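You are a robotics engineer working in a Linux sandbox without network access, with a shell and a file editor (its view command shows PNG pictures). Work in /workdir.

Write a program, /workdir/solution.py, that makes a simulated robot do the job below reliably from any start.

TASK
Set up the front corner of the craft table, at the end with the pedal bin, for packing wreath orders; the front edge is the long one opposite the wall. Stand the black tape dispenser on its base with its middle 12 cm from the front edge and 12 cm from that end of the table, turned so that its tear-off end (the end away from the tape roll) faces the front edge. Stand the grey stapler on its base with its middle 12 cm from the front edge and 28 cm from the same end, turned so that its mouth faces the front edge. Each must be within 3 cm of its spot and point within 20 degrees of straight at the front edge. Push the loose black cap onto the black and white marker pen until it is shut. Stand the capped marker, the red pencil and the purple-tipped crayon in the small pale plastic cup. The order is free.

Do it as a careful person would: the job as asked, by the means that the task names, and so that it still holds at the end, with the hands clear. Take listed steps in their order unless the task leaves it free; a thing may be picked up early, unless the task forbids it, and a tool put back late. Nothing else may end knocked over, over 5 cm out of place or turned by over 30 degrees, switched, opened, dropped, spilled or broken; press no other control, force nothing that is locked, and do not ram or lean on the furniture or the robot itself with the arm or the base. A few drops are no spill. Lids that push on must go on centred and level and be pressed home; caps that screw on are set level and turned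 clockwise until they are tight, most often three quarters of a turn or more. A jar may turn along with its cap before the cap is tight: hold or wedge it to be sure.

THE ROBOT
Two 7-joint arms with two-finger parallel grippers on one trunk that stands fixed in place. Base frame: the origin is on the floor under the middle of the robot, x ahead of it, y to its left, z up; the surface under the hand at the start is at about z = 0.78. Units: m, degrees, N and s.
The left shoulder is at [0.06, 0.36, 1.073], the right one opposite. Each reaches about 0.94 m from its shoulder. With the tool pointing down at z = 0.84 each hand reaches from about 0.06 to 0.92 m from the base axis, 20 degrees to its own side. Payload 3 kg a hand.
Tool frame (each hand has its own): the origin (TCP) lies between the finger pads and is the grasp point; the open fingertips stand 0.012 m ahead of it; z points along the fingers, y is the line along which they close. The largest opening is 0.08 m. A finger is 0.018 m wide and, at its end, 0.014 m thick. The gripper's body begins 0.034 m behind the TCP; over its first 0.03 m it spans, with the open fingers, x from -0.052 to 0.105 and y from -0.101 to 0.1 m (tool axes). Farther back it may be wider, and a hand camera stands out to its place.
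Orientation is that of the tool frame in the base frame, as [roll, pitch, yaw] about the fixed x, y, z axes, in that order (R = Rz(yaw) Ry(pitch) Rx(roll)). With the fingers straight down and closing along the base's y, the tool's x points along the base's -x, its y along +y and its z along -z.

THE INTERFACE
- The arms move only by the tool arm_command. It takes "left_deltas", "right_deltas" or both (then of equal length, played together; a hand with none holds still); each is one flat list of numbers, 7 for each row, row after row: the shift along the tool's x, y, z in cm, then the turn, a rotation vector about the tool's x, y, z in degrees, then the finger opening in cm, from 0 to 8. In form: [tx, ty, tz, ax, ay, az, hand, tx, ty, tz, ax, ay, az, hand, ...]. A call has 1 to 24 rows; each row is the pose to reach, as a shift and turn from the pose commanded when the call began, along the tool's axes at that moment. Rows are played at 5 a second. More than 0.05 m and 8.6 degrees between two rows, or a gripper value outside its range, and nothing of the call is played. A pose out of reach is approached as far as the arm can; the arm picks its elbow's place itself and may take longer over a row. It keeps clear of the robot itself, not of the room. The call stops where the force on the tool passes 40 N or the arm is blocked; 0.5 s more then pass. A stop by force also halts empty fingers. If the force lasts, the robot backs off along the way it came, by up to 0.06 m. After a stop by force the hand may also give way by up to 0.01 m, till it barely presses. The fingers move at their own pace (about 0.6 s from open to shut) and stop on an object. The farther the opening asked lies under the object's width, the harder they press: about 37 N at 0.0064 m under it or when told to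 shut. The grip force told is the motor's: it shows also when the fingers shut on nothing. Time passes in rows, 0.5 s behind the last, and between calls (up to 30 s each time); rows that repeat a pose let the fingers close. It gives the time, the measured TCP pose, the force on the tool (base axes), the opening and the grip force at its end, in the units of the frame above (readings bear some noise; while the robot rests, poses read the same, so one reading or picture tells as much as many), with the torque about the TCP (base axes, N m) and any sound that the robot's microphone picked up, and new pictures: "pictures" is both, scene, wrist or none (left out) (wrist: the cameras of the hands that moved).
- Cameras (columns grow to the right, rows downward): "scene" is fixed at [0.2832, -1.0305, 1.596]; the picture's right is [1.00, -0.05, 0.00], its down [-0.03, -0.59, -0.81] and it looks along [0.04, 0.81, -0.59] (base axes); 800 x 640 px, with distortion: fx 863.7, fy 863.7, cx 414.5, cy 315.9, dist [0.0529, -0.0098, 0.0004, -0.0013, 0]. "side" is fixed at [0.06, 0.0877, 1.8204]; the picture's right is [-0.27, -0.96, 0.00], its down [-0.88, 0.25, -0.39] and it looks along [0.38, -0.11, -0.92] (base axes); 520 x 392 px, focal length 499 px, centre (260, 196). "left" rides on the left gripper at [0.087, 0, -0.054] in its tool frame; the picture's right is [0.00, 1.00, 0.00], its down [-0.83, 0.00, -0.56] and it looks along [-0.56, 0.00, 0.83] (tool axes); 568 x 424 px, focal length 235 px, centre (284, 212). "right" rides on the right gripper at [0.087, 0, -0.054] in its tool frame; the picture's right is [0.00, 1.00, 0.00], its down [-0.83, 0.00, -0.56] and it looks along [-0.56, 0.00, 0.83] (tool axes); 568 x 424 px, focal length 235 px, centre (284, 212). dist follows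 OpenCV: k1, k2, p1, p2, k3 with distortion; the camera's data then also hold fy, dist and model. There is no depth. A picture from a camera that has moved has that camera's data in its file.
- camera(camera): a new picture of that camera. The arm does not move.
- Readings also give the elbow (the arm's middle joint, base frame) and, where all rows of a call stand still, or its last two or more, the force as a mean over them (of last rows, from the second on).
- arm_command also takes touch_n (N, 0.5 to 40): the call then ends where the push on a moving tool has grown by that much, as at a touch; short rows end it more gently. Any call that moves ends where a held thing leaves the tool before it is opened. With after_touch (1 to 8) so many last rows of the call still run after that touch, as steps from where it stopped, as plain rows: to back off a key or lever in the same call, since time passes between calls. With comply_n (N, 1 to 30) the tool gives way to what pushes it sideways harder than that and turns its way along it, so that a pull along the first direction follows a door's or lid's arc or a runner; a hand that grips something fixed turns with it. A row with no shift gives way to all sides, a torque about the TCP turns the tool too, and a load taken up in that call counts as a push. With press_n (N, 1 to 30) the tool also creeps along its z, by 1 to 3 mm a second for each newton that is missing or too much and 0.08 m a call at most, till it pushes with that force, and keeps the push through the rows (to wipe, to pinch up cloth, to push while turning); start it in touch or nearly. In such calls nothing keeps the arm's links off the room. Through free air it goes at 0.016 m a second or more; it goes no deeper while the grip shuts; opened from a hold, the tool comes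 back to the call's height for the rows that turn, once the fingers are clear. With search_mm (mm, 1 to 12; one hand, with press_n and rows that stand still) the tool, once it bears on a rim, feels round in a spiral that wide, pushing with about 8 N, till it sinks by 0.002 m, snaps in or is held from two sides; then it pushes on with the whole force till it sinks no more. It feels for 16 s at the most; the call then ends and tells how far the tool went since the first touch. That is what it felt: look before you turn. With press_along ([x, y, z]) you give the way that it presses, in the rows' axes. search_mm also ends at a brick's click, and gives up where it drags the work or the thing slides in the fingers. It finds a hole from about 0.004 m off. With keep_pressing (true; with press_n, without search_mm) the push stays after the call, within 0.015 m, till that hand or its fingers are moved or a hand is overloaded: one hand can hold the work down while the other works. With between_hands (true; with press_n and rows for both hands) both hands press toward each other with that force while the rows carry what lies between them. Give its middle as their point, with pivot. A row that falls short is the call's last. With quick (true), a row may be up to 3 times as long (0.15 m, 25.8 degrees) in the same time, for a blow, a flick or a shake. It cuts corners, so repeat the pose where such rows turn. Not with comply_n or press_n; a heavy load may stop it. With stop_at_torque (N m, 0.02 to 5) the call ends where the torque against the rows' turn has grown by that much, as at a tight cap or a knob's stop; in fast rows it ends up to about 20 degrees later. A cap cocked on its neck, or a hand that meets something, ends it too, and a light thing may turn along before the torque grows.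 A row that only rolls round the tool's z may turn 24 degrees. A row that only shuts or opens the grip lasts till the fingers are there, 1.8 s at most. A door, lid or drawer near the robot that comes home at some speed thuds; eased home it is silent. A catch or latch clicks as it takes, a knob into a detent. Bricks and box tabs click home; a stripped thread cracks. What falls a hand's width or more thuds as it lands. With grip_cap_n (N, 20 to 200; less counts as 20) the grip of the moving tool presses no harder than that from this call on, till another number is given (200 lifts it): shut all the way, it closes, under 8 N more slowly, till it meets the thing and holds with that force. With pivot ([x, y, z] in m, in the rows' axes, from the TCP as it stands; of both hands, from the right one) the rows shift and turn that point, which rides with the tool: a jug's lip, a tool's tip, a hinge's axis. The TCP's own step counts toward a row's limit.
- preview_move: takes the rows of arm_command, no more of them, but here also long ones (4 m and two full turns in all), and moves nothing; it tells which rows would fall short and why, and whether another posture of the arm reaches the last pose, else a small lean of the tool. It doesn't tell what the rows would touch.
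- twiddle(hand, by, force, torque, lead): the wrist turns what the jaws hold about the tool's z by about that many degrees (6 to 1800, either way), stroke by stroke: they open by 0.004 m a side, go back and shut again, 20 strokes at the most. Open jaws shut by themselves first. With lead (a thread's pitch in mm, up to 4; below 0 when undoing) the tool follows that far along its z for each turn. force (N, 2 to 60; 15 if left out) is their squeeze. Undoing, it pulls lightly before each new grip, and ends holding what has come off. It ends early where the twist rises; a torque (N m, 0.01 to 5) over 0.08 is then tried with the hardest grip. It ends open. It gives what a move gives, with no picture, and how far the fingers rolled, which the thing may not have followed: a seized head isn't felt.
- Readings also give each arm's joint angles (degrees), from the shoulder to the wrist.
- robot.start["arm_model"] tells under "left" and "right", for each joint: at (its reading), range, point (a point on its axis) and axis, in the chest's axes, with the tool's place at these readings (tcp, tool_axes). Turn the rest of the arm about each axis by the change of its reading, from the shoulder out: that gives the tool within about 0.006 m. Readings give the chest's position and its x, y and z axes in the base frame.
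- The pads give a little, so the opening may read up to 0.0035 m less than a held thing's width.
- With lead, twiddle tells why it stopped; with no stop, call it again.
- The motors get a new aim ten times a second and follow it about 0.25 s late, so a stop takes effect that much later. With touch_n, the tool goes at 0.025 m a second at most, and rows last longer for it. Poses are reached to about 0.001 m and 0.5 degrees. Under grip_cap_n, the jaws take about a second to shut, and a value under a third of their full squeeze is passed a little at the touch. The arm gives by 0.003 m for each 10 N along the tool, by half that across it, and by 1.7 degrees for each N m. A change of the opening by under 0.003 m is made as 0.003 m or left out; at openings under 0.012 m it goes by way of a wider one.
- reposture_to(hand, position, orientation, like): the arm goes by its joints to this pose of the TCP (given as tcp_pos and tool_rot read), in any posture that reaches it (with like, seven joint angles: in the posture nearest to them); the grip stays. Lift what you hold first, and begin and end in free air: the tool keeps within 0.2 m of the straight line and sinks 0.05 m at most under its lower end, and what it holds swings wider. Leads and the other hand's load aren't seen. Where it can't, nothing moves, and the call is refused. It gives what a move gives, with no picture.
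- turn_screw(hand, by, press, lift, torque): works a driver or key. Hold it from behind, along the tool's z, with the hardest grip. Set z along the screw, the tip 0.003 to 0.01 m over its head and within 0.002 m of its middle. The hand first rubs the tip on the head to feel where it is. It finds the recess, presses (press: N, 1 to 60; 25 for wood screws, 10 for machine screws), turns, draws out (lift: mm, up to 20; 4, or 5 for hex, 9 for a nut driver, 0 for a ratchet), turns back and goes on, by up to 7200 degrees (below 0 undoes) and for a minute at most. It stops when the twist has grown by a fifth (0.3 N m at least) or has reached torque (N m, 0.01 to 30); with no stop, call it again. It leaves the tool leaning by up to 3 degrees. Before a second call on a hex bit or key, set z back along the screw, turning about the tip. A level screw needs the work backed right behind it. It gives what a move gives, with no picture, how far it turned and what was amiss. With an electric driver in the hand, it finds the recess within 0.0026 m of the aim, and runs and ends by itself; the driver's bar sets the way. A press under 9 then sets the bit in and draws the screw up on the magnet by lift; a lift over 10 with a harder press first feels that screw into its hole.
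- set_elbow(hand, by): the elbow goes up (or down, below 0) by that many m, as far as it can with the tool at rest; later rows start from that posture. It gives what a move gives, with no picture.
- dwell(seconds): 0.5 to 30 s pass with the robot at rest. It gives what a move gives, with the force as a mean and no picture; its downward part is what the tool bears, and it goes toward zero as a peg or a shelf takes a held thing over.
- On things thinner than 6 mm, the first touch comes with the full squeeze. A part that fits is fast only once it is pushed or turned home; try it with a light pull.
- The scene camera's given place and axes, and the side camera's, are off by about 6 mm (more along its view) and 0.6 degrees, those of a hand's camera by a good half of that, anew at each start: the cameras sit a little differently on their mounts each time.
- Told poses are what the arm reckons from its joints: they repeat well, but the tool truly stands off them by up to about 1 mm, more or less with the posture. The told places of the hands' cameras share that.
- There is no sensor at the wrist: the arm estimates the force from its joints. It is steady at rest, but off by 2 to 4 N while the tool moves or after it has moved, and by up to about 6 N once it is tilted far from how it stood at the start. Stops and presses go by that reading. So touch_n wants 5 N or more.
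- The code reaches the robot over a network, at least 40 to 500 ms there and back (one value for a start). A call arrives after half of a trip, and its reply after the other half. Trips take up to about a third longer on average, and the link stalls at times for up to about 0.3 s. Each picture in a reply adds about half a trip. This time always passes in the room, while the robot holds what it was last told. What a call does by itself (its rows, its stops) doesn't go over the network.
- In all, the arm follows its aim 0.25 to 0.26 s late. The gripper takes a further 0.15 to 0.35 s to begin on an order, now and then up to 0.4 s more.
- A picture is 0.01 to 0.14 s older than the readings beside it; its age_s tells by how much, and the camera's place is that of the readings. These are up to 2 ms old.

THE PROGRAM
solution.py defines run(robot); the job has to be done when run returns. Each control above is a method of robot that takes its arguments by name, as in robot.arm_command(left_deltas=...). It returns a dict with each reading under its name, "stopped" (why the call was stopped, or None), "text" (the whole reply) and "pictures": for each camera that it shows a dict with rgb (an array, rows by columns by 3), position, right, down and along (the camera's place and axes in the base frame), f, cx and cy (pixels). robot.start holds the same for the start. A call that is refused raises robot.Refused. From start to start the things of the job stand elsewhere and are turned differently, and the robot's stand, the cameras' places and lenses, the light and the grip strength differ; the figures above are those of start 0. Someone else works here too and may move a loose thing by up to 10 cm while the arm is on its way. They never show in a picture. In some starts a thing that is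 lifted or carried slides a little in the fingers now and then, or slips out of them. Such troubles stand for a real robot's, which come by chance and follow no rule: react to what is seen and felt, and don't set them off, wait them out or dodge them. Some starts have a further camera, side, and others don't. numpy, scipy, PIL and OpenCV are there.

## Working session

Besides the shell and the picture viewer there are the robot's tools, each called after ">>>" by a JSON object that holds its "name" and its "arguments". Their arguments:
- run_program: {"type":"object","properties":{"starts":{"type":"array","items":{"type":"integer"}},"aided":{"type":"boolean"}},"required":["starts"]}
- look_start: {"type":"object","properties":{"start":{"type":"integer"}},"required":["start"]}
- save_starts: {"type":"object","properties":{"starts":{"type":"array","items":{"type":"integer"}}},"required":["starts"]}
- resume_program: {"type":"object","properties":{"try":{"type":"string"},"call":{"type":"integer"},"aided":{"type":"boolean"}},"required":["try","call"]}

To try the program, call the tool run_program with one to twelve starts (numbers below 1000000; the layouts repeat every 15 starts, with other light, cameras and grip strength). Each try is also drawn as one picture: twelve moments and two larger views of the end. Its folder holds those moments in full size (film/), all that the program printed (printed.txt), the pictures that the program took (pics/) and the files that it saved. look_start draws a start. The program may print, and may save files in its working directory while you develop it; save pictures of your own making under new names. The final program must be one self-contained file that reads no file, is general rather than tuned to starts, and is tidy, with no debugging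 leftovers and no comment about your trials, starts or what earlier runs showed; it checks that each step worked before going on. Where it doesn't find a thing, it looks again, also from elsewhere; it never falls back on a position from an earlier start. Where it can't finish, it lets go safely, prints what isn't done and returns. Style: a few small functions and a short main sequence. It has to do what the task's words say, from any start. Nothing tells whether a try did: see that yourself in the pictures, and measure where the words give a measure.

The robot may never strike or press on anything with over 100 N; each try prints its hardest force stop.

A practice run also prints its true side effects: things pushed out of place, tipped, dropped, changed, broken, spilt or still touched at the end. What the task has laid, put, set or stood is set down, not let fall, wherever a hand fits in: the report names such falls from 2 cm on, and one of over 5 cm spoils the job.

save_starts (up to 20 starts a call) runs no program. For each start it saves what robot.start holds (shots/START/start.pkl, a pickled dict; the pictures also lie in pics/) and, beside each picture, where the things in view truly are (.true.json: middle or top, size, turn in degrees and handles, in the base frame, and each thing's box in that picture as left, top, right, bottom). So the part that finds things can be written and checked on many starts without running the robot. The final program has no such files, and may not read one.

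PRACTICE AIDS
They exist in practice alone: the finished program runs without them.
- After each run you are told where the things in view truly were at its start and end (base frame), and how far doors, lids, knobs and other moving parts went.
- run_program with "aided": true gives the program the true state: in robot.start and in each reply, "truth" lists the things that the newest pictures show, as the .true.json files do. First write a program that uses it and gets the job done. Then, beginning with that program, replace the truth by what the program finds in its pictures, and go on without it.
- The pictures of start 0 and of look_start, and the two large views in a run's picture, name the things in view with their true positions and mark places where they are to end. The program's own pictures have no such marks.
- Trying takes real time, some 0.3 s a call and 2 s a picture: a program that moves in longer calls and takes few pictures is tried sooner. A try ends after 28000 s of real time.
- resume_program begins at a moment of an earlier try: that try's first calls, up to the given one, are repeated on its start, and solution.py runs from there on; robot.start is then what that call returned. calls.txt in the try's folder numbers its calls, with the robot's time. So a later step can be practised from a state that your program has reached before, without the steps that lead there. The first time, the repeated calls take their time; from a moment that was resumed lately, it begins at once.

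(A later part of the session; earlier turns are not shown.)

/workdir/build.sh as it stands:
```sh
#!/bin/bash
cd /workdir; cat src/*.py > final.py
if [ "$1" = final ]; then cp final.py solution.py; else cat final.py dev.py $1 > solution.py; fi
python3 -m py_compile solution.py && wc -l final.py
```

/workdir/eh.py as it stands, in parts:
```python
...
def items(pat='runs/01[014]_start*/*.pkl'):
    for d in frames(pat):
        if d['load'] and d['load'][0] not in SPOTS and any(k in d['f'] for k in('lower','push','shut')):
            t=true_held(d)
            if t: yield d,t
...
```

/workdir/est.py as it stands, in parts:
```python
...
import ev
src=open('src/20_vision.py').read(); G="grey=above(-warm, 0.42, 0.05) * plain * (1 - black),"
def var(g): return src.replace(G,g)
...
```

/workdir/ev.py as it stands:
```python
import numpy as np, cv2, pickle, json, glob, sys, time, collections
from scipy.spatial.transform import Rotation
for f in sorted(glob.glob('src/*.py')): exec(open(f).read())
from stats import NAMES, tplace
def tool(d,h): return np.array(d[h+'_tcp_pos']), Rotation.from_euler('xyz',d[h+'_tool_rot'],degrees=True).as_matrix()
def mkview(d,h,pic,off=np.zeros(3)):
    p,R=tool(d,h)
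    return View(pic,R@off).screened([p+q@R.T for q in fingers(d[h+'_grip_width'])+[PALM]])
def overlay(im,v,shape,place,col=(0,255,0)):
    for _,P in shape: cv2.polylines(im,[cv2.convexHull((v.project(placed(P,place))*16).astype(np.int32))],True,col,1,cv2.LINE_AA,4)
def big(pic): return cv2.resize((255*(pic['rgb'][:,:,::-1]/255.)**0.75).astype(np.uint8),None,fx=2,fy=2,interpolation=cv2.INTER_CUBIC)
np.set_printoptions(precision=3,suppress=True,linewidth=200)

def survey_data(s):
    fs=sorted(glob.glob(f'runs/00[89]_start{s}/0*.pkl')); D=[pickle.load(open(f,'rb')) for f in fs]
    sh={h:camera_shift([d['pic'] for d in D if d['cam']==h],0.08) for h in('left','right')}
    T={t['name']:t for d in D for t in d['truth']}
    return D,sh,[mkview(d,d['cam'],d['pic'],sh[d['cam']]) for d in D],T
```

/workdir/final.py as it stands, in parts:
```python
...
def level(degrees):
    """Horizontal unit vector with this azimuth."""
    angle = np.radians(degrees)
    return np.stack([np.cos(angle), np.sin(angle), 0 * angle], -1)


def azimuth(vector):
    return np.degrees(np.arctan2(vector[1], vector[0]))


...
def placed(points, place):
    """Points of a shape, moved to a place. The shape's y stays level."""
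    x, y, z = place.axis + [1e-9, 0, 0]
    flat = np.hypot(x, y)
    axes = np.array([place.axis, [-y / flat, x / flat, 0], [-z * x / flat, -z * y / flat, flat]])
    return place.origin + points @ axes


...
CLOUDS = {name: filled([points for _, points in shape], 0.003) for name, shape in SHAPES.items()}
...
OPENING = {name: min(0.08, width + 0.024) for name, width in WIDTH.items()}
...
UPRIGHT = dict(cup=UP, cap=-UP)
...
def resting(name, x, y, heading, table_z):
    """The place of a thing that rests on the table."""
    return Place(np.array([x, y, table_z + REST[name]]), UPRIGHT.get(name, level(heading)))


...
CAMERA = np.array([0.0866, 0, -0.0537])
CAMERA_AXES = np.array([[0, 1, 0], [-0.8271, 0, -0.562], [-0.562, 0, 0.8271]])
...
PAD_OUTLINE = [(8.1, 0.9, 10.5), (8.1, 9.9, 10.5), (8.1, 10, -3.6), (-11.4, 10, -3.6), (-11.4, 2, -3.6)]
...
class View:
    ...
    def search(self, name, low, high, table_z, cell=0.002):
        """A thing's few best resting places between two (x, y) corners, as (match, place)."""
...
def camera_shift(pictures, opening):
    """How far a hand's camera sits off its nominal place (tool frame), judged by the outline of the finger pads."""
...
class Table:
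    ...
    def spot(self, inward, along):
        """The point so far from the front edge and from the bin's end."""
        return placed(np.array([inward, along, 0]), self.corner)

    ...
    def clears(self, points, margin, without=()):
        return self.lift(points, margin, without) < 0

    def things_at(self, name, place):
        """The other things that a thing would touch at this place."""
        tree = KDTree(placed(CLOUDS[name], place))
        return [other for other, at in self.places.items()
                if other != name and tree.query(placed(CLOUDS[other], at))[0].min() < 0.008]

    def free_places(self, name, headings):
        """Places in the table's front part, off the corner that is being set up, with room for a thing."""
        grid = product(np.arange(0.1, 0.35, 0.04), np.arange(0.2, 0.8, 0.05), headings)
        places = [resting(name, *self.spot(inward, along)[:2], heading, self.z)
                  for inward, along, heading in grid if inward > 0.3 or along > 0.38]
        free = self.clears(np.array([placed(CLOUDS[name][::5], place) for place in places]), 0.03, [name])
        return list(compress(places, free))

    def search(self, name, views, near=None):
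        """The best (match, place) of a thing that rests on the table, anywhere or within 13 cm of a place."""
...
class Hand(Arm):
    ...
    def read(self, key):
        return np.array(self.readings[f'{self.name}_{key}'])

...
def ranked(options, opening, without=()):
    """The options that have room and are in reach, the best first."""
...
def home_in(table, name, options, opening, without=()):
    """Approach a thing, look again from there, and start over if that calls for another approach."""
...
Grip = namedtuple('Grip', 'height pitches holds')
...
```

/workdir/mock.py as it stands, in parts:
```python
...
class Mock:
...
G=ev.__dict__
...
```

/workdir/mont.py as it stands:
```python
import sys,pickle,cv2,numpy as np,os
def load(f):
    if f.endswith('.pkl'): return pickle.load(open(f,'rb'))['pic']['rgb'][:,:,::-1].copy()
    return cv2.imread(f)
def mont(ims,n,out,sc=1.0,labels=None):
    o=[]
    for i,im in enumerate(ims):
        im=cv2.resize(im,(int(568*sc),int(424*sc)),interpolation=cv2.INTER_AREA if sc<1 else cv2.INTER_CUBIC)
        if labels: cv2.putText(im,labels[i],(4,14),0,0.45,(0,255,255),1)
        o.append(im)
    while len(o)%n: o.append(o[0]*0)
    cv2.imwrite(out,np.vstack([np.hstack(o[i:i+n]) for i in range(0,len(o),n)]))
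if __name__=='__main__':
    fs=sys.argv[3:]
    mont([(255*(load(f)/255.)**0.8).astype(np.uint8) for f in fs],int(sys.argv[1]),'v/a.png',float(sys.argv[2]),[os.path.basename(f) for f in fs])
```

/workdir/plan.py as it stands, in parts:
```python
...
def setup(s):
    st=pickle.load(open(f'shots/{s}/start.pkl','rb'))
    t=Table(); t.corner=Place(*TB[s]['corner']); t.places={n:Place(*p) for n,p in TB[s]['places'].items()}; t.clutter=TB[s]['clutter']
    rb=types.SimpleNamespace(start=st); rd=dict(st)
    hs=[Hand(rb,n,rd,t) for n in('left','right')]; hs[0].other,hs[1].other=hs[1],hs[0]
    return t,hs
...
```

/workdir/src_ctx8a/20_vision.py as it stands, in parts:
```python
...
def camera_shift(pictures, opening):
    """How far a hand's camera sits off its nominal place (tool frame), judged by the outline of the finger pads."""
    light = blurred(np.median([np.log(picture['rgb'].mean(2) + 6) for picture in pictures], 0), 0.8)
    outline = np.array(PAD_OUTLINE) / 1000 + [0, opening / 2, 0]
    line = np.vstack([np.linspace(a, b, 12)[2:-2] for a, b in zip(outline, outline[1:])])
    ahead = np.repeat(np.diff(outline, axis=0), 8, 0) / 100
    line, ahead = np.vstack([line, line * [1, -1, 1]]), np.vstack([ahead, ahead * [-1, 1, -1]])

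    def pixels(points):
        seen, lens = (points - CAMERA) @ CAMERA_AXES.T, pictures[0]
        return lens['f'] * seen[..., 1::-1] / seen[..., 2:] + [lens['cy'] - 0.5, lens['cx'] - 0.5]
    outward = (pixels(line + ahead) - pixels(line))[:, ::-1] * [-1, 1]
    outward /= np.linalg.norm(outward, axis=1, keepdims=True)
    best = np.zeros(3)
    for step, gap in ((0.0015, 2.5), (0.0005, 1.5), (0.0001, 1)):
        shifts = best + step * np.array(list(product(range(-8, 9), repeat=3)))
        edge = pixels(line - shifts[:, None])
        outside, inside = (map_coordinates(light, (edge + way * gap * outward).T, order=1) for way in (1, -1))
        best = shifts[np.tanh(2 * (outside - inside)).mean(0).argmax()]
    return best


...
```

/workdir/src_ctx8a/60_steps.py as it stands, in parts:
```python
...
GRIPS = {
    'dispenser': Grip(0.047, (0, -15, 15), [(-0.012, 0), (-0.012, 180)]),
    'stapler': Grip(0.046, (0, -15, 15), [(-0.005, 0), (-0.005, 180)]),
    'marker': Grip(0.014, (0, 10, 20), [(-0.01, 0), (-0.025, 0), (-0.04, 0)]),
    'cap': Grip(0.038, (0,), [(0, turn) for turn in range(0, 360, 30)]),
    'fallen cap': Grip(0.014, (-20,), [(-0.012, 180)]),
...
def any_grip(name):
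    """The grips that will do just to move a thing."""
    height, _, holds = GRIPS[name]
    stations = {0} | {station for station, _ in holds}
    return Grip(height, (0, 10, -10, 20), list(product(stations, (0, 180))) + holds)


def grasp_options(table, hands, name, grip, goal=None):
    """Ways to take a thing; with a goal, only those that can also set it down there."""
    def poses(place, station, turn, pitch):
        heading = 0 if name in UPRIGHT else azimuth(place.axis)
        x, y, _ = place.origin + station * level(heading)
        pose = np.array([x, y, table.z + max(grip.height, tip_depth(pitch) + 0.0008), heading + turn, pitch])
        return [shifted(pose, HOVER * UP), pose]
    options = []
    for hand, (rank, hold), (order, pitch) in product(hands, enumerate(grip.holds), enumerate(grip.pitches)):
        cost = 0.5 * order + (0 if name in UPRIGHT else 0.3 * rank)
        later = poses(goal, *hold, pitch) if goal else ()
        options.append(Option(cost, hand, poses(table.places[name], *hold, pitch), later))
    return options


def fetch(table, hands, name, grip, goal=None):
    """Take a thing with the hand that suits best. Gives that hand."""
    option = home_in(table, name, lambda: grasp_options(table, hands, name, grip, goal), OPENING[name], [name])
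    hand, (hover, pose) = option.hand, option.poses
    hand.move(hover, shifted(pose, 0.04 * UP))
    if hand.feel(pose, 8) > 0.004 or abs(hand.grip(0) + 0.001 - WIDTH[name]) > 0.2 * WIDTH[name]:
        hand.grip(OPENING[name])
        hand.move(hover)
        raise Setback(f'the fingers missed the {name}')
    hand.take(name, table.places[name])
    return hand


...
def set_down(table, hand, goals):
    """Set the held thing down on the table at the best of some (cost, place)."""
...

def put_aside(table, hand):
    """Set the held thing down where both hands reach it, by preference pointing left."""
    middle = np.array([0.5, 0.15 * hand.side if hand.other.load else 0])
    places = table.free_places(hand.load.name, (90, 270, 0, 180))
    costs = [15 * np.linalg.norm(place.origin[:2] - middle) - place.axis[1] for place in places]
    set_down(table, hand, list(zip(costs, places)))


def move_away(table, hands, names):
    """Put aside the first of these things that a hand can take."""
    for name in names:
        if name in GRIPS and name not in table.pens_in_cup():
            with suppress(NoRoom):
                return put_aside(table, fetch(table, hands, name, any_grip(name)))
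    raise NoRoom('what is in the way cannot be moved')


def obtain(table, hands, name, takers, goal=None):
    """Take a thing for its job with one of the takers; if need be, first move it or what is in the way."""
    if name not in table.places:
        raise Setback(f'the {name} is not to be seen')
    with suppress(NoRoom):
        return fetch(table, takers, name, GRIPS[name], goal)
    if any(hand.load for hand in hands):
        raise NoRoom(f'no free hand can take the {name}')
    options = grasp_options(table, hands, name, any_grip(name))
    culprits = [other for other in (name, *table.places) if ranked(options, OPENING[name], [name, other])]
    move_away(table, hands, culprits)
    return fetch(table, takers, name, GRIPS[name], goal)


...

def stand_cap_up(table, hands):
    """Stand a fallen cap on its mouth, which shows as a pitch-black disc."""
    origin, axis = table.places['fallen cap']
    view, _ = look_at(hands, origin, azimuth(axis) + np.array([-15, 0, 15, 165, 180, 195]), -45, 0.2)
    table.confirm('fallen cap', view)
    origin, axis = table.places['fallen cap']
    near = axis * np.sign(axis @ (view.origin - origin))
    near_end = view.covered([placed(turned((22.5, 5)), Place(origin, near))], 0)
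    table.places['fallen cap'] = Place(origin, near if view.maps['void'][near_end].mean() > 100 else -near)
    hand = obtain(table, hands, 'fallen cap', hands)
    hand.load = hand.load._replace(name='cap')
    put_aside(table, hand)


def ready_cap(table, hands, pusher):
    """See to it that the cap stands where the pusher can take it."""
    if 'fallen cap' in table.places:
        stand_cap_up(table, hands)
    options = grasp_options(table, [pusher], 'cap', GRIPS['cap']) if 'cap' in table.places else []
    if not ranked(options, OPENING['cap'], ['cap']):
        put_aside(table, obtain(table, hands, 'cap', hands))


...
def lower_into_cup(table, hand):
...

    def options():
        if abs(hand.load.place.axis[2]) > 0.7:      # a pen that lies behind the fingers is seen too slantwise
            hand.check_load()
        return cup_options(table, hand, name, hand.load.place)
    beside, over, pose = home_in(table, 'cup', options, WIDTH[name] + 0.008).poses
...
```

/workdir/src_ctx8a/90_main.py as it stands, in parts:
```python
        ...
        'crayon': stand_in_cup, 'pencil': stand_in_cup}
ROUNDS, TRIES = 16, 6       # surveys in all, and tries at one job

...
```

View /workdir/v/a.png

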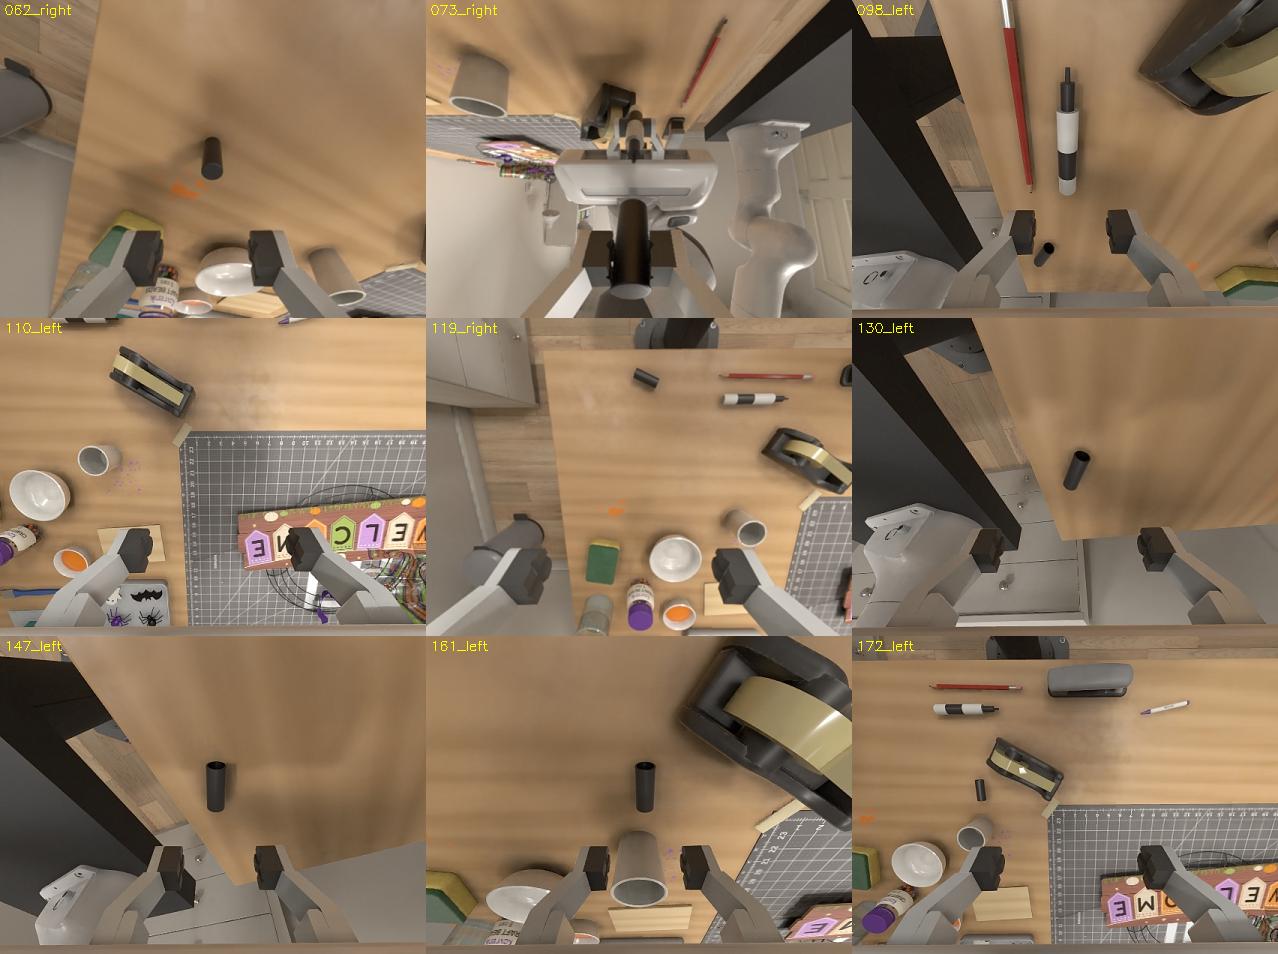

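```bash
cd /workdir; cp solution.py solution_v1.py; ./build.sh
```

```text
1442 final.py
```

>>> {"name": "resume_program", "arguments": {"try": "042_start122", "call": 134, "aided": true}}

```text
start 122: the program ran to its end; ended at 1689 s after 793 calls; force stops 0; side effects: none; picture: runs/043_start122/film.png
truly, at the start (base frame, m): marker pen middle [0.541, -0.06, 0.789], turned 0.0 degrees; glue stick cup middle [0.635, 0.009, 0.81], turned -163.0 degrees; pencil middle [0.35, 0.03, 0.784], turned -90.0 degrees; crayon middle [0.386, 0.391, 0.784], turned -78.0 degrees; tape dispenser middle [0.499, 0.117, 0.816], turned -120.0 degrees; craft table right corner top [0.43, -0.16, 0.78], turned -90.0 degrees; stapler middle [0.347, 0.24, 0.796], turned -90.0 degrees; bead jar lid middle [0.815, -0.205, 0.859], turned -90.0 degrees; marker pen cap middle [0.54, -0.26, 0.802], turned -90.0 degrees; sponge middle [0.73, -0.29, 0.796]; bead jar middle [0.815, -0.205, 0.821], turned -90.0 degrees; small bowl middle [0.71, -0.13, 0.801], turned -90.0 degrees; stapler arm middle [0.347, 0.239, 0.821], turned to -0.0 degrees (shut 0.0, open 9.0); brush water jar middle [0.87, -0.31, 0.822], turned -90.0 degrees
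truly, at the end (base frame, m): marker pen middle [0.387, 0.01, 0.789], turned 0.0 degrees; glue stick cup middle [0.635, 0.009, 0.81], turned -162.0 degrees; pencil middle [0.655, 0.032, 0.855], turned -124.0 degrees; crayon middle [0.634, 0.018, 0.823], turned -128.0 degrees; tape dispenser middle [0.415, -0.261, 0.816], turned 0.0 degrees; craft table right corner top [0.43, -0.16, 0.78], turned -90.0 degrees; stapler middle [0.347, 0.24, 0.796], turned -90.0 degrees; stapler arm middle [0.347, 0.239, 0.821], turned to -0.0 degrees (shut 0.0, open 9.0)
truly, parts that move: stapler arm turns from 0 (shut) to 9 (open) degrees: -0 at the start, -0 to -0 on the way, -0 at the end
Setback: no hand has room and reach for it
Setback: no hand has room and reach for it
Setback: the stapler is not where it was
Setback: the dispenser is off its spot
Setback: the stapler is not where it was
Setback: no hand has room and reach for it
Setback: no hand has room and reach for it
Setback: the stapler is not where it was
Setback: the stapler is not where it was
Setback: no hand has room and reach for it
Setback: no hand has room and reach for it
Setback: the stapler is not where it was
Setback: the stapler is not where it was
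Not done: the capped marker is not in its place.
Done: the dispenser is in its place.
Not done: the stapler is not in its place.
Done: the crayon is in its place.
Done: the pencil is in its place.
cpu 329 calls 793 MB 456
```

```bash
cd /workdir; R=runs/043_start122; grep -E "camera|SETBACK|stand_cap|find stapler|find disp|find fallen|> fetch|truth cap" $R/log.txt | cut -c1-130 | head -40; grep -m2 stock $R/log.txt | cut -c1-330; ls $R/*look_from_side* | tr '\n' ' ' | sed "s#$R/##g"
```

```text
[5]        truth cap [0.546, 0.016, 0.789] -90.0 90 pic 1
[11]      camera [-0.4 -3.7 -0.5]
[22]      camera [ 9.6  4.6 10.4]
[36]      > stand_cap_up
[39]        find fallen cap True 0.86 err mm [1.6, -1.5, 0.2] az 0 tilt 90 true -90.0 90
[39]        > fetch fallen cap
[39]          SETBACK no hand has room and reach for it
[39]        > fetch fallen cap
[42]          find fallen cap True 0.88 err mm [1.1, -1.3, 0.2] az -180 tilt 90 true -90.0 90
[53]              truth cap [0.541, 0.019, 0.789] -90.0 90 pic 9
[53]            find fallen cap True 0.89 err mm [0.8, -1.5, 0.2] az -179 tilt 90 true -90.0 90
[53]        > fetch fallen cap
[53]          SETBACK no hand has room and reach for it
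[75]      > stand_cap_up
[78]        find fallen cap True 0.84 err mm [-16.4, -3.9, 0.2] az 2 tilt 90 true -90.0 90
[78]        > fetch fallen cap
[78]          SETBACK no hand has room and reach for it
[78]        > fetch fallen cap
[81]          find fallen cap True 0.82 err mm [-12.8, 0.3, 0.2] az -180 tilt 90 true -90.0 90
[92]              truth cap [0.581, -0.07, 0.789] 0.0 90 pic 18
[92]            find fallen cap True 0.74 err mm [-0.7, -15.0, 0.2] az -89 tilt 90 true 0.0 90
[92]        > fetch fallen cap
[92]          SETBACK no hand has room and reach for it
[121]      find dispenser True 0.85 err mm [9.0, -12.1, -35.8] az 60 tilt 90 true -120.0 0
[121]    > fetch dispenser
[126]      find dispenser True 0.76 err mm [-11.1, -15.4, -35.8] az 60 tilt 90 true -120.0 0
[137]      find dispenser True 0.74 err mm [23.2, -0.6, -35.8] az 180 tilt 90 true 0.0 0
[140]      find dispenser True 0.67 err mm [7.0, -13.4, -35.8] az -176 tilt 90 true 0.0 0
[145]      find stapler True 0.62 err mm [15.6, -8.2, -15.8] az 90 tilt 90 true -90.0 0
[145]    > fetch stapler
[150]      find stapler False 0.38 err mm [15.6, -7.7, -15.8] az 90 tilt 90 true -90.0 0
[150]      SETBACK the stapler is not where it was
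[177]      find dispenser True 0.68 err mm [5.9, -11.9, -35.8] az -175 tilt 90 true 0.0 0
[177]    > fetch dispenser
[182]      find dispenser True 0.73 err mm [-12.7, -0.0, -35.8] az -179 tilt 90 true 0.0 0
[193]      find dispenser True 0.79 err mm [-16.0, 1.1, -35.8] az 180 tilt 90 true 0.0 0
[198]      find dispenser True 0.74 err mm [-2.0, -15.4, -35.8] az -180 tilt 90 true 0.0 0
[198]    SETBACK the dispenser is off its spot
[225]      find stapler True 0.72 err mm [-15.1, -6.1, -15.8] az 91 tilt 90 true -90.0 0
[225]    > fetch stapler
[22]    stock 0.78 [ 0.282 -0.381  0.78 ] {'dispenser': [0.497, 0.114], 'stapler': [0.347, 0.238], 'cup': [0.637, 0.008], 'marker': [0.387, 0.007], 'pencil': [0.349, 0.025], 'crayon': [0.385, 0.39], 'fallen cap': [0.548, 0.015]}
[36]    stock 0.7802 [ 0.282 -0.381  0.78 ] {'dispenser': [0.5, 0.115], 'stapler': [0.346, 0.239], 'cup': [0.637, 0.008], 'marker': [0.388, 0.007], 'pencil': [0.347, 0.025], 'crayon': [0.385, 0.39], 'fallen cap': [0.538, 0.024]}
025_look_from_side.pkl 028_look_from_side.pkl 029_look_from_side.pkl 037_look_from_side.pkl 040_look_from_side.pkl 047_look_from_side.pkl 086_look_from_side.pkl 098_look_from_side.pkl 136_look_from_side.pkl 148_look_from_side.pkl 
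```

```bash
cd /workdir; export OMP_NUM_THREADS=1; cat > ecal.py <<'E'
from ev import *
from mont import mont
def loadpic(f):
    j=json.load(open(f.replace('.png','.json'))); j['rgb']=cv2.imread(f)[:,:,::-1]; return j
def first3(d,h):
    fs=sorted(glob.glob(f'{d}/pics/*_{h}.png'),key=lambda f:int(f.split('/')[-1].split('_')[0]))
    return [loadpic(f) for f in fs[1:4]]
def pads(im,sh,lens,col,op=0.08):
    o=np.array(PAD_OUTLINE)/1000+[0,op/2,0]
    for s in(1,-1):
        seen=(o*[1,s,1]-sh-CAMERA)@CAMERA_AXES.T; px=lens['f']*seen[:,:2]/seen[:,2:]+[lens['cx'],lens['cy']]
        cv2.polylines(im,[np.int32((px*3-.5)*16)],False,col,1,cv2.LINE_AA,4)
def show(P,shifts):
    med=np.median([p['rgb'] for p in P],0); im=cv2.resize((255*(med[:,:,::-1]/255)**.6).astype(np.uint8),None,fx=3,fy=3,interpolation=cv2.INTER_CUBIC)
    for sh,c in zip(shifts,[(0,0,255),(0,255,0),(255,0,0)]): pads(im,sh,P[0],c)
    return im[780:1160,300:1400]
if __name__=='__main__':
    A=first3('runs/042_start122','right'); B=[pickle.load(open(f,'rb'))['pic'] for f in sorted(glob.glob('runs/043_start122/0*.pkl'))[3:6]]
    ims=[]
    for P in(A,B):
        sh=camera_shift(P,0.08); print(sh*1000,{k:P[0][k] for k in('f','cx','cy')}); ims.append(show(P,[sh,np.zeros(3)]))
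    cv2.imwrite('v/a.png',np.vstack(ims))
E
python3 ecal.py
```

```text
[ 4.  -3.1 12.8] {'f': 234.8, 'cx': 284.0, 'cy': 212.0}
[ 9.6  4.6 10.4] {'f': 234.8, 'cx': 284.0, 'cy': 212.0}
```

View /workdir/v/a.png

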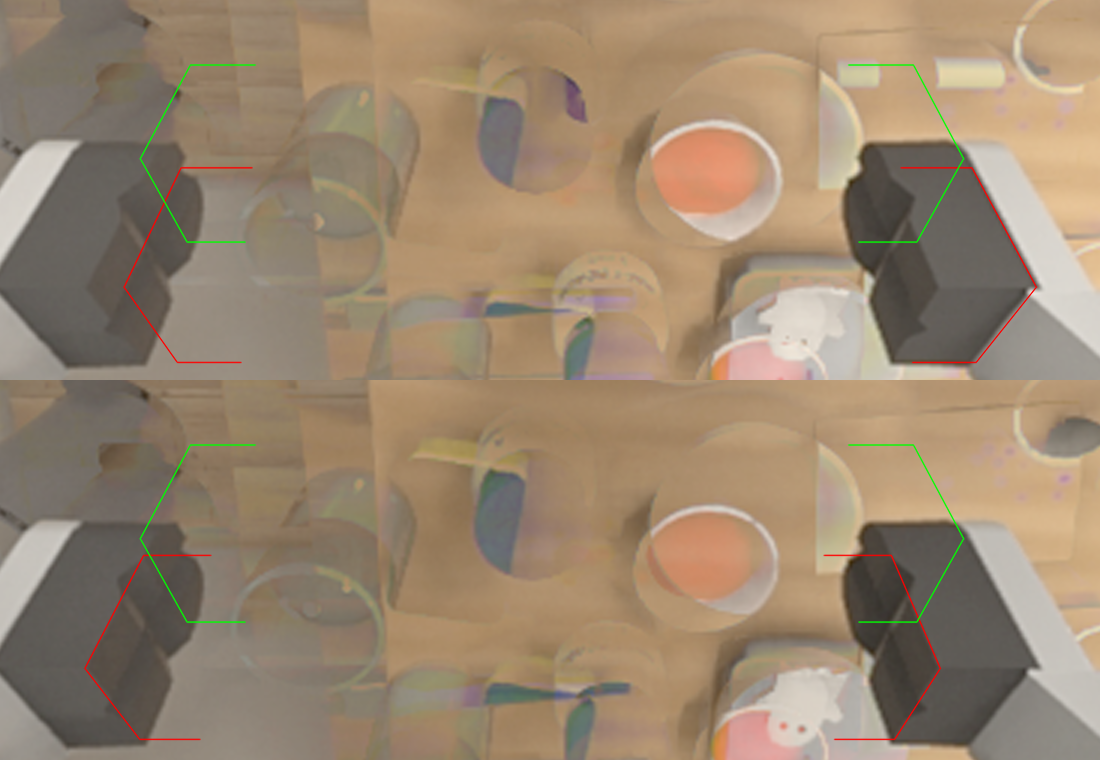

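```bash
cd /workdir; export OMP_NUM_THREADS=1; cat > ecal2.py <<'E'
from ecal import *
d=pickle.load(open(sorted(glob.glob('runs/043_start122/0*.pkl'))[3],'rb')); p,R=tool(d,'right'); P=d['pic']
print('told', (P['position']-p)@R*1000, np.array([P['right'],P['down'],P['along']])@R)
rel=[]
for s in range(2000,2100):
    st=pickle.load(open(f'shots/{s}/start.pkl','rb'))
    for h in('left','right'):
        p,R=tool(st,h); q=st['pictures'][h]; rel.append([*((q['position']-p)@R*1000),*(np.array(q['along'])@R),q['f']])
rel=np.array(rel); print('told over starts',rel.min(0),rel.max(0))
import re
S=np.array([[float(x) for x in re.findall(r'-?\d+\.\d*',l.split('camera')[1])] for f in glob.glob('runs/0[1-4]*/log.txt') for l in open(f) if re.search(r'\]\s+camera \[',l)])
S=np.unique(S,axis=0); C=S@CAMERA_AXES.T; print(len(S),'tool sd',S.std(0),'camera axes sd',C.std(0),'mean',C.mean(0)); print(np.sort(C[:,2]).round(1)[[0,1,2,3,4,5,-8,-7,-6,-5,-4,-3,-2,-1]]); print(abs(C[:,:2]).max(0))
E
python3 ecal2.py
```

```text
told [ 87.038   0.507 -53.188] [[-0.002  1.     0.001]
 [-0.827 -0.001 -0.563]
 [-0.563 -0.002  0.827]]
told over starts [ 85.2    -1.    -54.45   -0.565  -0.003   0.825 234.8  ] [ 87.901   1.3   -52.     -0.56    0.002   0.829 234.8  ]
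170 tool sd [2.795 2.131 3.678] camera axes sd [2.131 2.142 4.093] mean [ 0.058 -0.323  0.619]
[-8.6 -8.4 -7.6 -7.4 -7.4 -7.4  7.4  7.6  8.   9.1  9.3  9.5  9.8 10.2]
[ 6.6   13.785]
```

```bash
cd /workdir; export OMP_NUM_THREADS=1; python3 - <<'E'
p='src/20_vision.py'; s=open(p).read()
a='''    best = np.zeros(3)
    for step, gap in ((0.0015, 2.5), (0.0005, 1.5), (0.0001, 1)):
        shifts = best + step * np.array(list(product(range(-8, 9), repeat=3)))
'''
b='''    best, grid = np.zeros(3), np.array(list(product(range(-10, 11), range(-10, 11), range(-14, 15)))) * [1, 1, 2]
    for step, gap in ((0.001, 2.5), (0.0003, 1.5), (0.00006, 1)):
        shifts = best + step * grid @ CAMERA_AXES       # a camera is off most along its view
'''
assert a in s; open(p,'w').write(s.replace(a,b))
E
cat > ecal3.py <<'E'
from ecal import *
old={}; exec(''.join(open(f).read() for f in sorted(glob.glob('src_ctx8a/[012]*.py'))),old)
A=first3('runs/042_start122','right'); sh=camera_shift(A,0.08); print('122',sh*1000,CAMERA_AXES@sh*1000); cv2.imwrite('v/a.png',show(A,[sh]))
D=[]; t=0
for d in sorted(glob.glob('runs/0[2-4][0-9]_start*')):
    if d.split('/')[1][:3] not in('020','023','026','032','039','040','041','042'): continue
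    for h in('left','right'):
        try: P=first3(d,h)
        except Exception as e: continue
        if len(P)<3: continue
        t0=time.time(); a=camera_shift(P,0.08); t+=time.time()-t0; b=old['camera_shift'](P,0.08); D.append(np.linalg.norm(a-b)*1000)
        if D[-1]>0.6: print(d,h,(a*1000).round(1),(b*1000).round(1))
print(len(D),np.percentile(D,[50,90,99]),t/len(D))
E
python3 ecal3.py
```

```text
122 [-7.524  3.76  17.229] [ 3.76  -3.46  18.479]
runs/042_start122 right [-7.5  3.8 17.2] [ 4.  -3.1 12.8]
168 [0.067 0.131 0.217] 0.277388524441492
```

View /workdir/v/a.png

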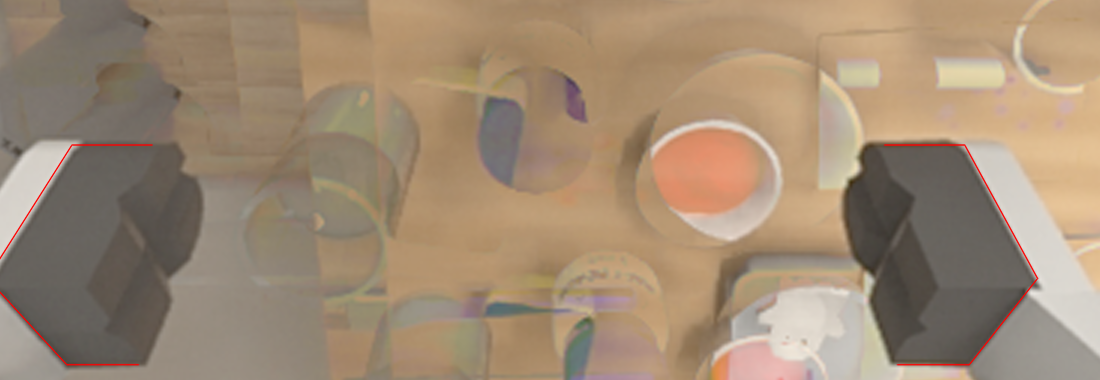

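```bash
cd /workdir; export OMP_NUM_THREADS=1; python3 - <<'E'
p='src/60_steps.py'; s=open(p).read()
def sub(a,b):
    global s
    assert s.count(a)==1,a
    s=s.replace(a,b)
sub('''def grasp_options(table, hands, name, grip, goal=None):
    """Ways to take a thing; with a goal, only those that can also set it down there."""
    def poses(place, station, turn, pitch):
        heading = 0 if name in UPRIGHT else azimuth(place.axis)
        x, y, _ = place.origin + station * level(heading)
''','''def grasp_options(table, hands, name, place, grip, goal=None):
    """Ways to take a thing from a place; with a goal, only those that can also set it down there."""
    def poses(at, station, turn, pitch):
        heading = 0 if name in UPRIGHT else azimuth(at.axis)
        x, y, _ = at.origin + station * level(heading)
''')
sub('''poses(table.places[name], *hold, pitch), later))
    return options

''','''poses(place, *hold, pitch), later))
    return options


def able_hands(table, hands, name, place):
    """The hands that could take a thing for its job from a place."""
    options = grasp_options(table, hands, name, place, GRIPS[name])
    return {option.hand for option in ranked(options, OPENING[name], [name])}

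''')
sub('''    option = home_in(table, name, lambda: grasp_options(table, hands, name, grip, goal), OPENING[name], [name])
    hand, (hover, pose) = option.hand, option.poses
''','''    def options():
        return grasp_options(table, hands, name, table.places[name], grip, goal)
    _, hand, (hover, pose), *_ = home_in(table, name, options, OPENING[name], [name])
''')
a=s.index('def put_aside'); b=s.index('def move_away')
s=s[:a]+'''def put_aside(table, hand):
    """Set the held thing down near the middle, by preference pointing left and where both hands can take it again."""
    name, middle = hand.load.name, np.array([0.5, 0.15 * hand.side if hand.other.load else 0])
    places = table.free_places(name, (0,) if name in UPRIGHT else (90, 270, 0, 180))
    goals = sorted(((15 * np.linalg.norm(at.origin[:2] - middle) - at.axis[1], at) for at in places), key=first)
    goals[:30] = [(cost - 3 * len(able_hands(table, [hand, hand.other], name, at)), at) for cost, at in goals[:30]]
    set_down(table, hand, goals)


'''+s[b:]
sub("options = grasp_options(table, hands, name, any_grip(name))","options = grasp_options(table, hands, name, table.places[name], any_grip(name))")
sub('''    options = grasp_options(table, [pusher], 'cap', GRIPS['cap']) if 'cap' in table.places else []
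    if not ranked(options, OPENING['cap'], ['cap']):
''','''    if 'cap' not in table.places or not able_hands(table, [pusher], 'cap', table.places['cap']):
''')
open(p,'w').write(s)
p='src/90_main.py'; s=open(p).read(); sub('ROUNDS, TRIES = 16, 6','ROUNDS, TRIES = 24, 6'); open(p,'w').write(s)
E
cat > mockcap.py <<'E'
# fallen cap at random places: python3 mockcap.py first last seed
from mock import *
def scu(table,hands):
    origin,axis=table.places['fallen cap']
    G['look_at'](hands,origin,azimuth(axis)+np.array([-15,0,15,165,180,195]),-45,0.2)
    hand=G['obtain'](table,hands,'fallen cap',hands); hand.load=hand.load._replace(name='cap'); G['put_aside'](table,hand)
src=open('src/60_steps.py').read(); src=src[src.index('def stand_cap_up'):src.index('def ready_cap')]
import re
src=re.sub(r"    near = .*\n    near_end = .*\n    table.places\['fallen cap'\] = .*\n",'',src); exec(src,G)
a=sys.argv
for s in range(int(a[1]),int(a[2])+1):
  for k in range(int(a[4])):
    t,hs=setup(s); rb=Mock(t,hs); rng=np.random.default_rng(int(a[3])*1000+s*10+k)
    for h in hs: h.robot=rb
    c=t.places.pop('cap')
    while True:
        q=resting('fallen cap',*t.spot(rng.uniform(.04,.35),rng.uniform(.05,.6))[:2],rng.uniform(0,360),.78)
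        if t.clears(placed(CLOUDS['fallen cap'],q),.003): break
    t.places['fallen cap']=q; out=[]; t0=time.time()
    for _ in range(3):
        try: G['ready_cap'](t,hs,hs[1]); break
        except Setback as e:
            out.append('/'.join(f.name for f in traceback.extract_tb(e.__traceback__)[2:5]))
            for h in hs:
                if h.load:
                    try: G['put_aside'](t,h)
                    except Setback: out.append('STUCK')
    print(s,q.origin[:2].round(2),round(azimuth(q.axis)),'OK' if len(out)<3 else 'FAIL',getattr(rb,'aside',''),list(dict.fromkeys(out)),round(time.time()-t0),flush=True)
E
(timeout 560 python3 mockcap.py 0 7 0 4 > m1.txt 2>&1 &) ; timeout 560 python3 mockcap.py 8 14 0 4 > m2.txt 2>&1; sleep 15; cat m1.txt m2.txt | grep -c OK; cat m1.txt m2.txt | grep -v "OK \['cap'\] \[\]" | cut -c1-170
```

```text
47
0 [ 0.58 -0.16] 152 FAIL  ['stand_cap_up/obtain/move_away'] 2
1 [ 0.59 -0.11] -62 FAIL  ['stand_cap_up/obtain/move_away'] 2
1 [0.33 0.05] -143 OK ['fallen cap', 'cap'] [] 6
1 [0.37 0.29] 68 OK ['fallen cap', 'cap'] [] 6
1 [0.56 0.24] -68 OK ['dispenser', 'cap'] [] 6
2 [0.59 0.01] -104 FAIL  ['stand_cap_up/obtain/move_away'] 2
3 [ 0.62 -0.24] -118 OK ['fallen cap', 'fallen cap', 'cap'] ['stand_cap_up/obtain/fetch'] 9
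3 [0.39 0.04] 136 OK ['dispenser', 'cap'] [] 6
3 [0.57 0.02] 73 OK ['marker', 'cap'] [] 6
4 [0.47 0.15] -21 OK ['fallen cap', 'cap'] [] 6
4 [0.5  0.23] 126 OK ['dispenser', 'fallen cap', 'cap'] ['stand_cap_up/obtain/fetch'] 8
4 [0.48 0.01] -51 FAIL  ['stand_cap_up/obtain/move_away'] 3
5 [ 0.53 -0.06] 92 FAIL  ['stand_cap_up/obtain/move_away'] 2
5 [0.24 0.07] -11 OK ['pencil', 'cap'] [] 6
5 [ 0.53 -0.17] -120 FAIL  ['stand_cap_up/obtain/move_away'] 2
6 [0.46 0.17] 71 OK ['fallen cap', 'cap'] [] 6
7 [0.63 0.13] 165 OK ['fallen cap', 'cap'] [] 6
8 [0.6  0.24] 78 FAIL ['fallen cap', 'fallen cap', 'fallen cap'] ['stand_cap_up/obtain/fetch'] 9
9 [ 0.65 -0.13] 165 OK ['fallen cap', 'cap'] [] 6
10 [0.35 0.11] -145 OK ['fallen cap', 'cap'] [] 6
10 [ 0.63 -0.23] -77 FAIL  ['stand_cap_up/obtain/move_away'] 2
10 [ 0.39 -0.1 ] -63 OK ['dispenser', 'fallen cap', 'cap'] ['stand_cap_up/obtain/fetch'] 9
11 [ 0.63 -0.15] -103 FAIL  ['stand_cap_up/obtain/move_away'] 2
11 [ 0.36 -0.35] 52 OK ['fallen cap', 'cap'] [] 6
12 [ 0.75 -0.28] 136 FAIL  ['stand_cap_up/obtain/move_away'] 2
13 [0.38 0.21] -92 FAIL  ['stand_cap_up/obtain/move_away'] 2
13 [0.64 0.05] 130 OK ['fallen cap', 'cap'] [] 6
14 [0.36 0.1 ] -159 OK ['fallen cap', 'cap'] [] 5
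14 [0.52 0.32] 1 OK ['dispenser', 'cap'] [] 6
14 [0.42 0.31] -178 OK ['dispenser', 'cap'] [] 6
```

```bash
cd /workdir; export OMP_NUM_THREADS=1; cat > dbg.py <<'E'
import sys; sys.argv=['x','0','-1','0','0']
exec(open('mockcap.py').read())
t,hs=setup(8); rb=Mock(t,hs)
for h in hs: h.robot=rb
t.places.pop('cap'); t.places['fallen cap']=resting('fallen cap',.6,.24,78,.78)
print({n:p.origin[:2].round(2) for n,p in t.places.items()})
sd=G['set_down']
def spy(table,hand,goals):
    print(hand.name,len(goals),[(round(c,1),p.origin[:2].round(2).tolist(),round(azimuth(p.axis))) for c,p in sorted(goals,key=first)[:8]])
    sd(table,hand,goals); p=table.places.get('fallen cap'); print('->',p, p and [h.name for h in able_hands(table,hs,'fallen cap',p)])
G['set_down']=spy
try: G['ready_cap'](t,hs,hs[1])
except Setback as e: print(e)
for hd in (0,90,180,270):
    print(hd,[(p.origin[:2].round(2).tolist(),''.join(h.name[0] for h in able_hands(t,hs,'fallen cap',p))) for p in t.free_places('fallen cap',[hd]) if able_hands(t,hs,'fallen cap',p)][:14])
E
python3 dbg.py 2>&1 | cut -c1-420 | sed 's/np.float64//g'
```

```text
{'dispenser': array([0.43, 0.15]), 'stapler': array([0.5 , 0.49]), 'cup': array([0.56, 0.16]), 'pencil': array([0.26, 0.14]), 'crayon': array([0.41, 0.37]), 'marker': array([0.49, 0.03]), 'fallen cap': array([0.6 , 0.24])}
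left 108 [((-5.7), [0.55, 0.07], 90), ((-4.6), [0.59, 0.02], 0), ((-4.6), [0.55, -0.08], 0), ((-2.6), [0.35, 0.17], 0), ((-0.2), [0.55, 0.02], 90), ((-0.1), [0.55, -0.03], 90), ((0.4), [0.59, 0.02], 90), ((0.4), [0.55, -0.08], 90)]
-> Place(origin=array([ 0.549, -0.079,  0.789]), axis=array([-1.,  0.,  0.])) []
no hand has room and reach for it
0 [([0.35, 0.17], 'rl'), ([0.35, 0.22], 'r'), ([0.35, 0.27], 'r'), ([0.35, 0.32], 'r'), ([0.39, 0.27], 'r'), ([0.39, 0.47], 'l'), ([0.39, 0.52], 'l'), ([0.43, 0.27], 'rl'), ([0.51, 0.32], 'rl'), ([0.55, -0.08], 'rl'), ([0.59, 0.02], 'rl'), ([0.59, 0.32], 'l'), ([0.59, 0.37], 'l')]
90 [([0.35, 0.27], 'r'), ([0.35, 0.32], 'r'), ([0.55, 0.07], 'rl'), ([0.55, 0.37], 'l'), ([0.59, 0.37], 'l')]
180 [([0.35, 0.27], 'rl'), ([0.35, 0.32], 'rl'), ([0.51, 0.32], 'l'), ([0.51, 0.37], 'l'), ([0.55, 0.32], 'l'), ([0.55, 0.37], 'l'), ([0.59, 0.27], 'l'), ([0.59, 0.32], 'l')]
270 [([0.35, 0.22], 'l'), ([0.35, 0.27], 'r'), ([0.35, 0.47], 'l'), ([0.35, 0.52], 'l'), ([0.39, 0.27], 'l'), ([0.51, 0.27], 'l'), ([0.55, 0.27], 'l'), ([0.55, 0.32], 'l'), ([0.55, 0.37], 'l'), ([0.59, 0.27], 'l'), ([0.59, 0.32], 'l')]
```

```bash
cd /workdir; export OMP_NUM_THREADS=1; python3 - <<'E'
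p='src/60_steps.py'; s=open(p).read()
def sub(a,b):
    global s
    assert s.count(a)==1,a
    s=s.replace(a,b)
a=s.index('def able_hands'); b=s.index('def fetch(')
s=s[:a]+'''def can_take(table, hands, name, place):
    """Whether one of the hands could take a thing for its job from a place."""
    return bool(ranked(grasp_options(table, hands, name, place, GRIPS[name]), OPENING[name], [name]))


'''+s[b:]
a=s.index('def put_aside'); b=s.index('def move_away')
s=s[:a]+'''def put_aside(table, hand, takers=()):
    """Set the held thing down near the middle, by preference pointing left and where one of the takers can take it."""
    name, middle = hand.load.name, np.array([0.5, 0.15 * hand.side if hand.other.load else 0])

    def cost(place):
        awkward = takers and not can_take(table, takers, name, place)
        return 15 * np.linalg.norm(place.origin[:2] - middle) - place.axis[1] + (20 if awkward else 0)
    places = table.free_places(name, (0,) if name in UPRIGHT else (90, 270, 0, 180))
    set_down(table, hand, [(cost(place), place) for place in places])


'''+s[b:]
sub("def move_away(table, hands, names):","def move_away(table, hands, names, takers=()):")
sub("return put_aside(table, fetch(table, hands, name, any_grip(name)))","return put_aside(table, fetch(table, hands, name, any_grip(name)), takers)")
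sub("    move_away(table, hands, culprits)\n","    move_away(table, hands, culprits, takers)\n")
sub("not able_hands(table, [pusher], 'cap', table.places['cap']):\n        put_aside(table, obtain(table, hands, 'cap', hands))","not can_take(table, [pusher], 'cap', table.places['cap']):\n        put_aside(table, obtain(table, hands, 'cap', hands), [pusher])")
open(p,'w').write(s)
E
(timeout 570 python3 mockcap.py 0 7 0 4 > m1.txt 2>&1 &) ; timeout 570 python3 mockcap.py 8 14 0 4 > m2.txt 2>&1; sleep 25; cat m1.txt m2.txt | grep -c OK; cat m1.txt m2.txt | grep -v "OK .* \[\] " | cut -c1-170;  cat m1.txt m2.txt | awk '{print $NF}' | sort -n | tail -3
```

```text
50
0 [ 0.58 -0.16] 152 FAIL  ['stand_cap_up/obtain/move_away'] 2
1 [ 0.59 -0.11] -62 FAIL  ['stand_cap_up/obtain/move_away'] 2
2 [0.59 0.01] -104 FAIL  ['stand_cap_up/obtain/move_away'] 2
4 [0.5  0.23] 126 OK ['dispenser', 'fallen cap', 'cap'] ['stand_cap_up/obtain/fetch'] 11
4 [0.48 0.01] -51 FAIL  ['stand_cap_up/obtain/move_away'] 3
5 [ 0.53 -0.06] 92 FAIL  ['stand_cap_up/obtain/move_away'] 2
5 [ 0.53 -0.17] -120 FAIL  ['stand_cap_up/obtain/move_away'] 2
10 [ 0.63 -0.23] -77 FAIL  ['stand_cap_up/obtain/move_away'] 2
10 [ 0.39 -0.1 ] -63 OK ['dispenser', 'fallen cap', 'cap'] ['stand_cap_up/obtain/fetch'] 20
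11 [ 0.63 -0.15] -103 FAIL  ['stand_cap_up/obtain/move_away'] 2
12 [ 0.75 -0.28] 136 FAIL  ['stand_cap_up/obtain/move_away'] 2
13 [0.38 0.21] -92 FAIL  ['stand_cap_up/obtain/move_away'] 2
11
12
20
```

```bash
cd /workdir; export OMP_NUM_THREADS=1; cat > dbg2.py <<'E'
import sys; sys.argv=['x','0','-1','0','0']
exec(open('mockcap.py').read())
cases=[(0,.58,-.16,152),(1,.59,-.11,-62),(2,.59,.01,-104),(4,.48,.01,-51),(5,.53,-.06,92),(5,.53,-.17,-120),(10,.63,-.23,-77),(11,.63,-.15,-103),(12,.75,-.28,136),(13,.38,.21,-92)]
for s,x,y,hd in cases:
    t,hs=setup(s); t.places.pop('cap'); p=t.places['fallen cap']=resting('fallen cap',x,y,hd,.78); res=[]
    for turns,pit in(((0,180),(0,10,-10,20)),((0,180,25,-25,155,205),(0,10,-10,20)),((0,180),(0,10,-10,20,35,50)),((0,180,25,-25,155,205),(0,20,40)),((90,270),(0,10,-10,20))):
        o=grasp_options(t,hs,'fallen cap',p,Grip(.014,pit,list(product((0,-.012,.012),turns))))
        res.append(sum(bool(ranked(o,OPENING['fallen cap'],['fallen cap',n])) for n in t.places if n!='cup'))
    print(s,res,'cup d',round(np.linalg.norm(t.places['cup'].origin[:2]-[x,y]),3),t.things_at('fallen cap',p))
E
python3 dbg2.py
```

```text
0 [0, 6, 6, 6, 0] cup d 0.159 []
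1 [0, 6, 0, 0, 0] cup d 0.247 []
2 [0, 0, 0, 0, 6] cup d 0.048 []
4 [6, 6, 6, 6, 6] cup d 0.218 []
5 [0, 0, 0, 0, 0] cup d 0.078 []
5 [0, 0, 6, 6, 0] cup d 0.116 []
10 [0, 0, 0, 0, 0] cup d 0.108 []
11 [0, 0, 0, 0, 6] cup d 0.065 []
12 [0, 0, 0, 6, 0] cup d 0.293 []
13 [1, 1, 1, 1, 6] cup d 0.236 []
```

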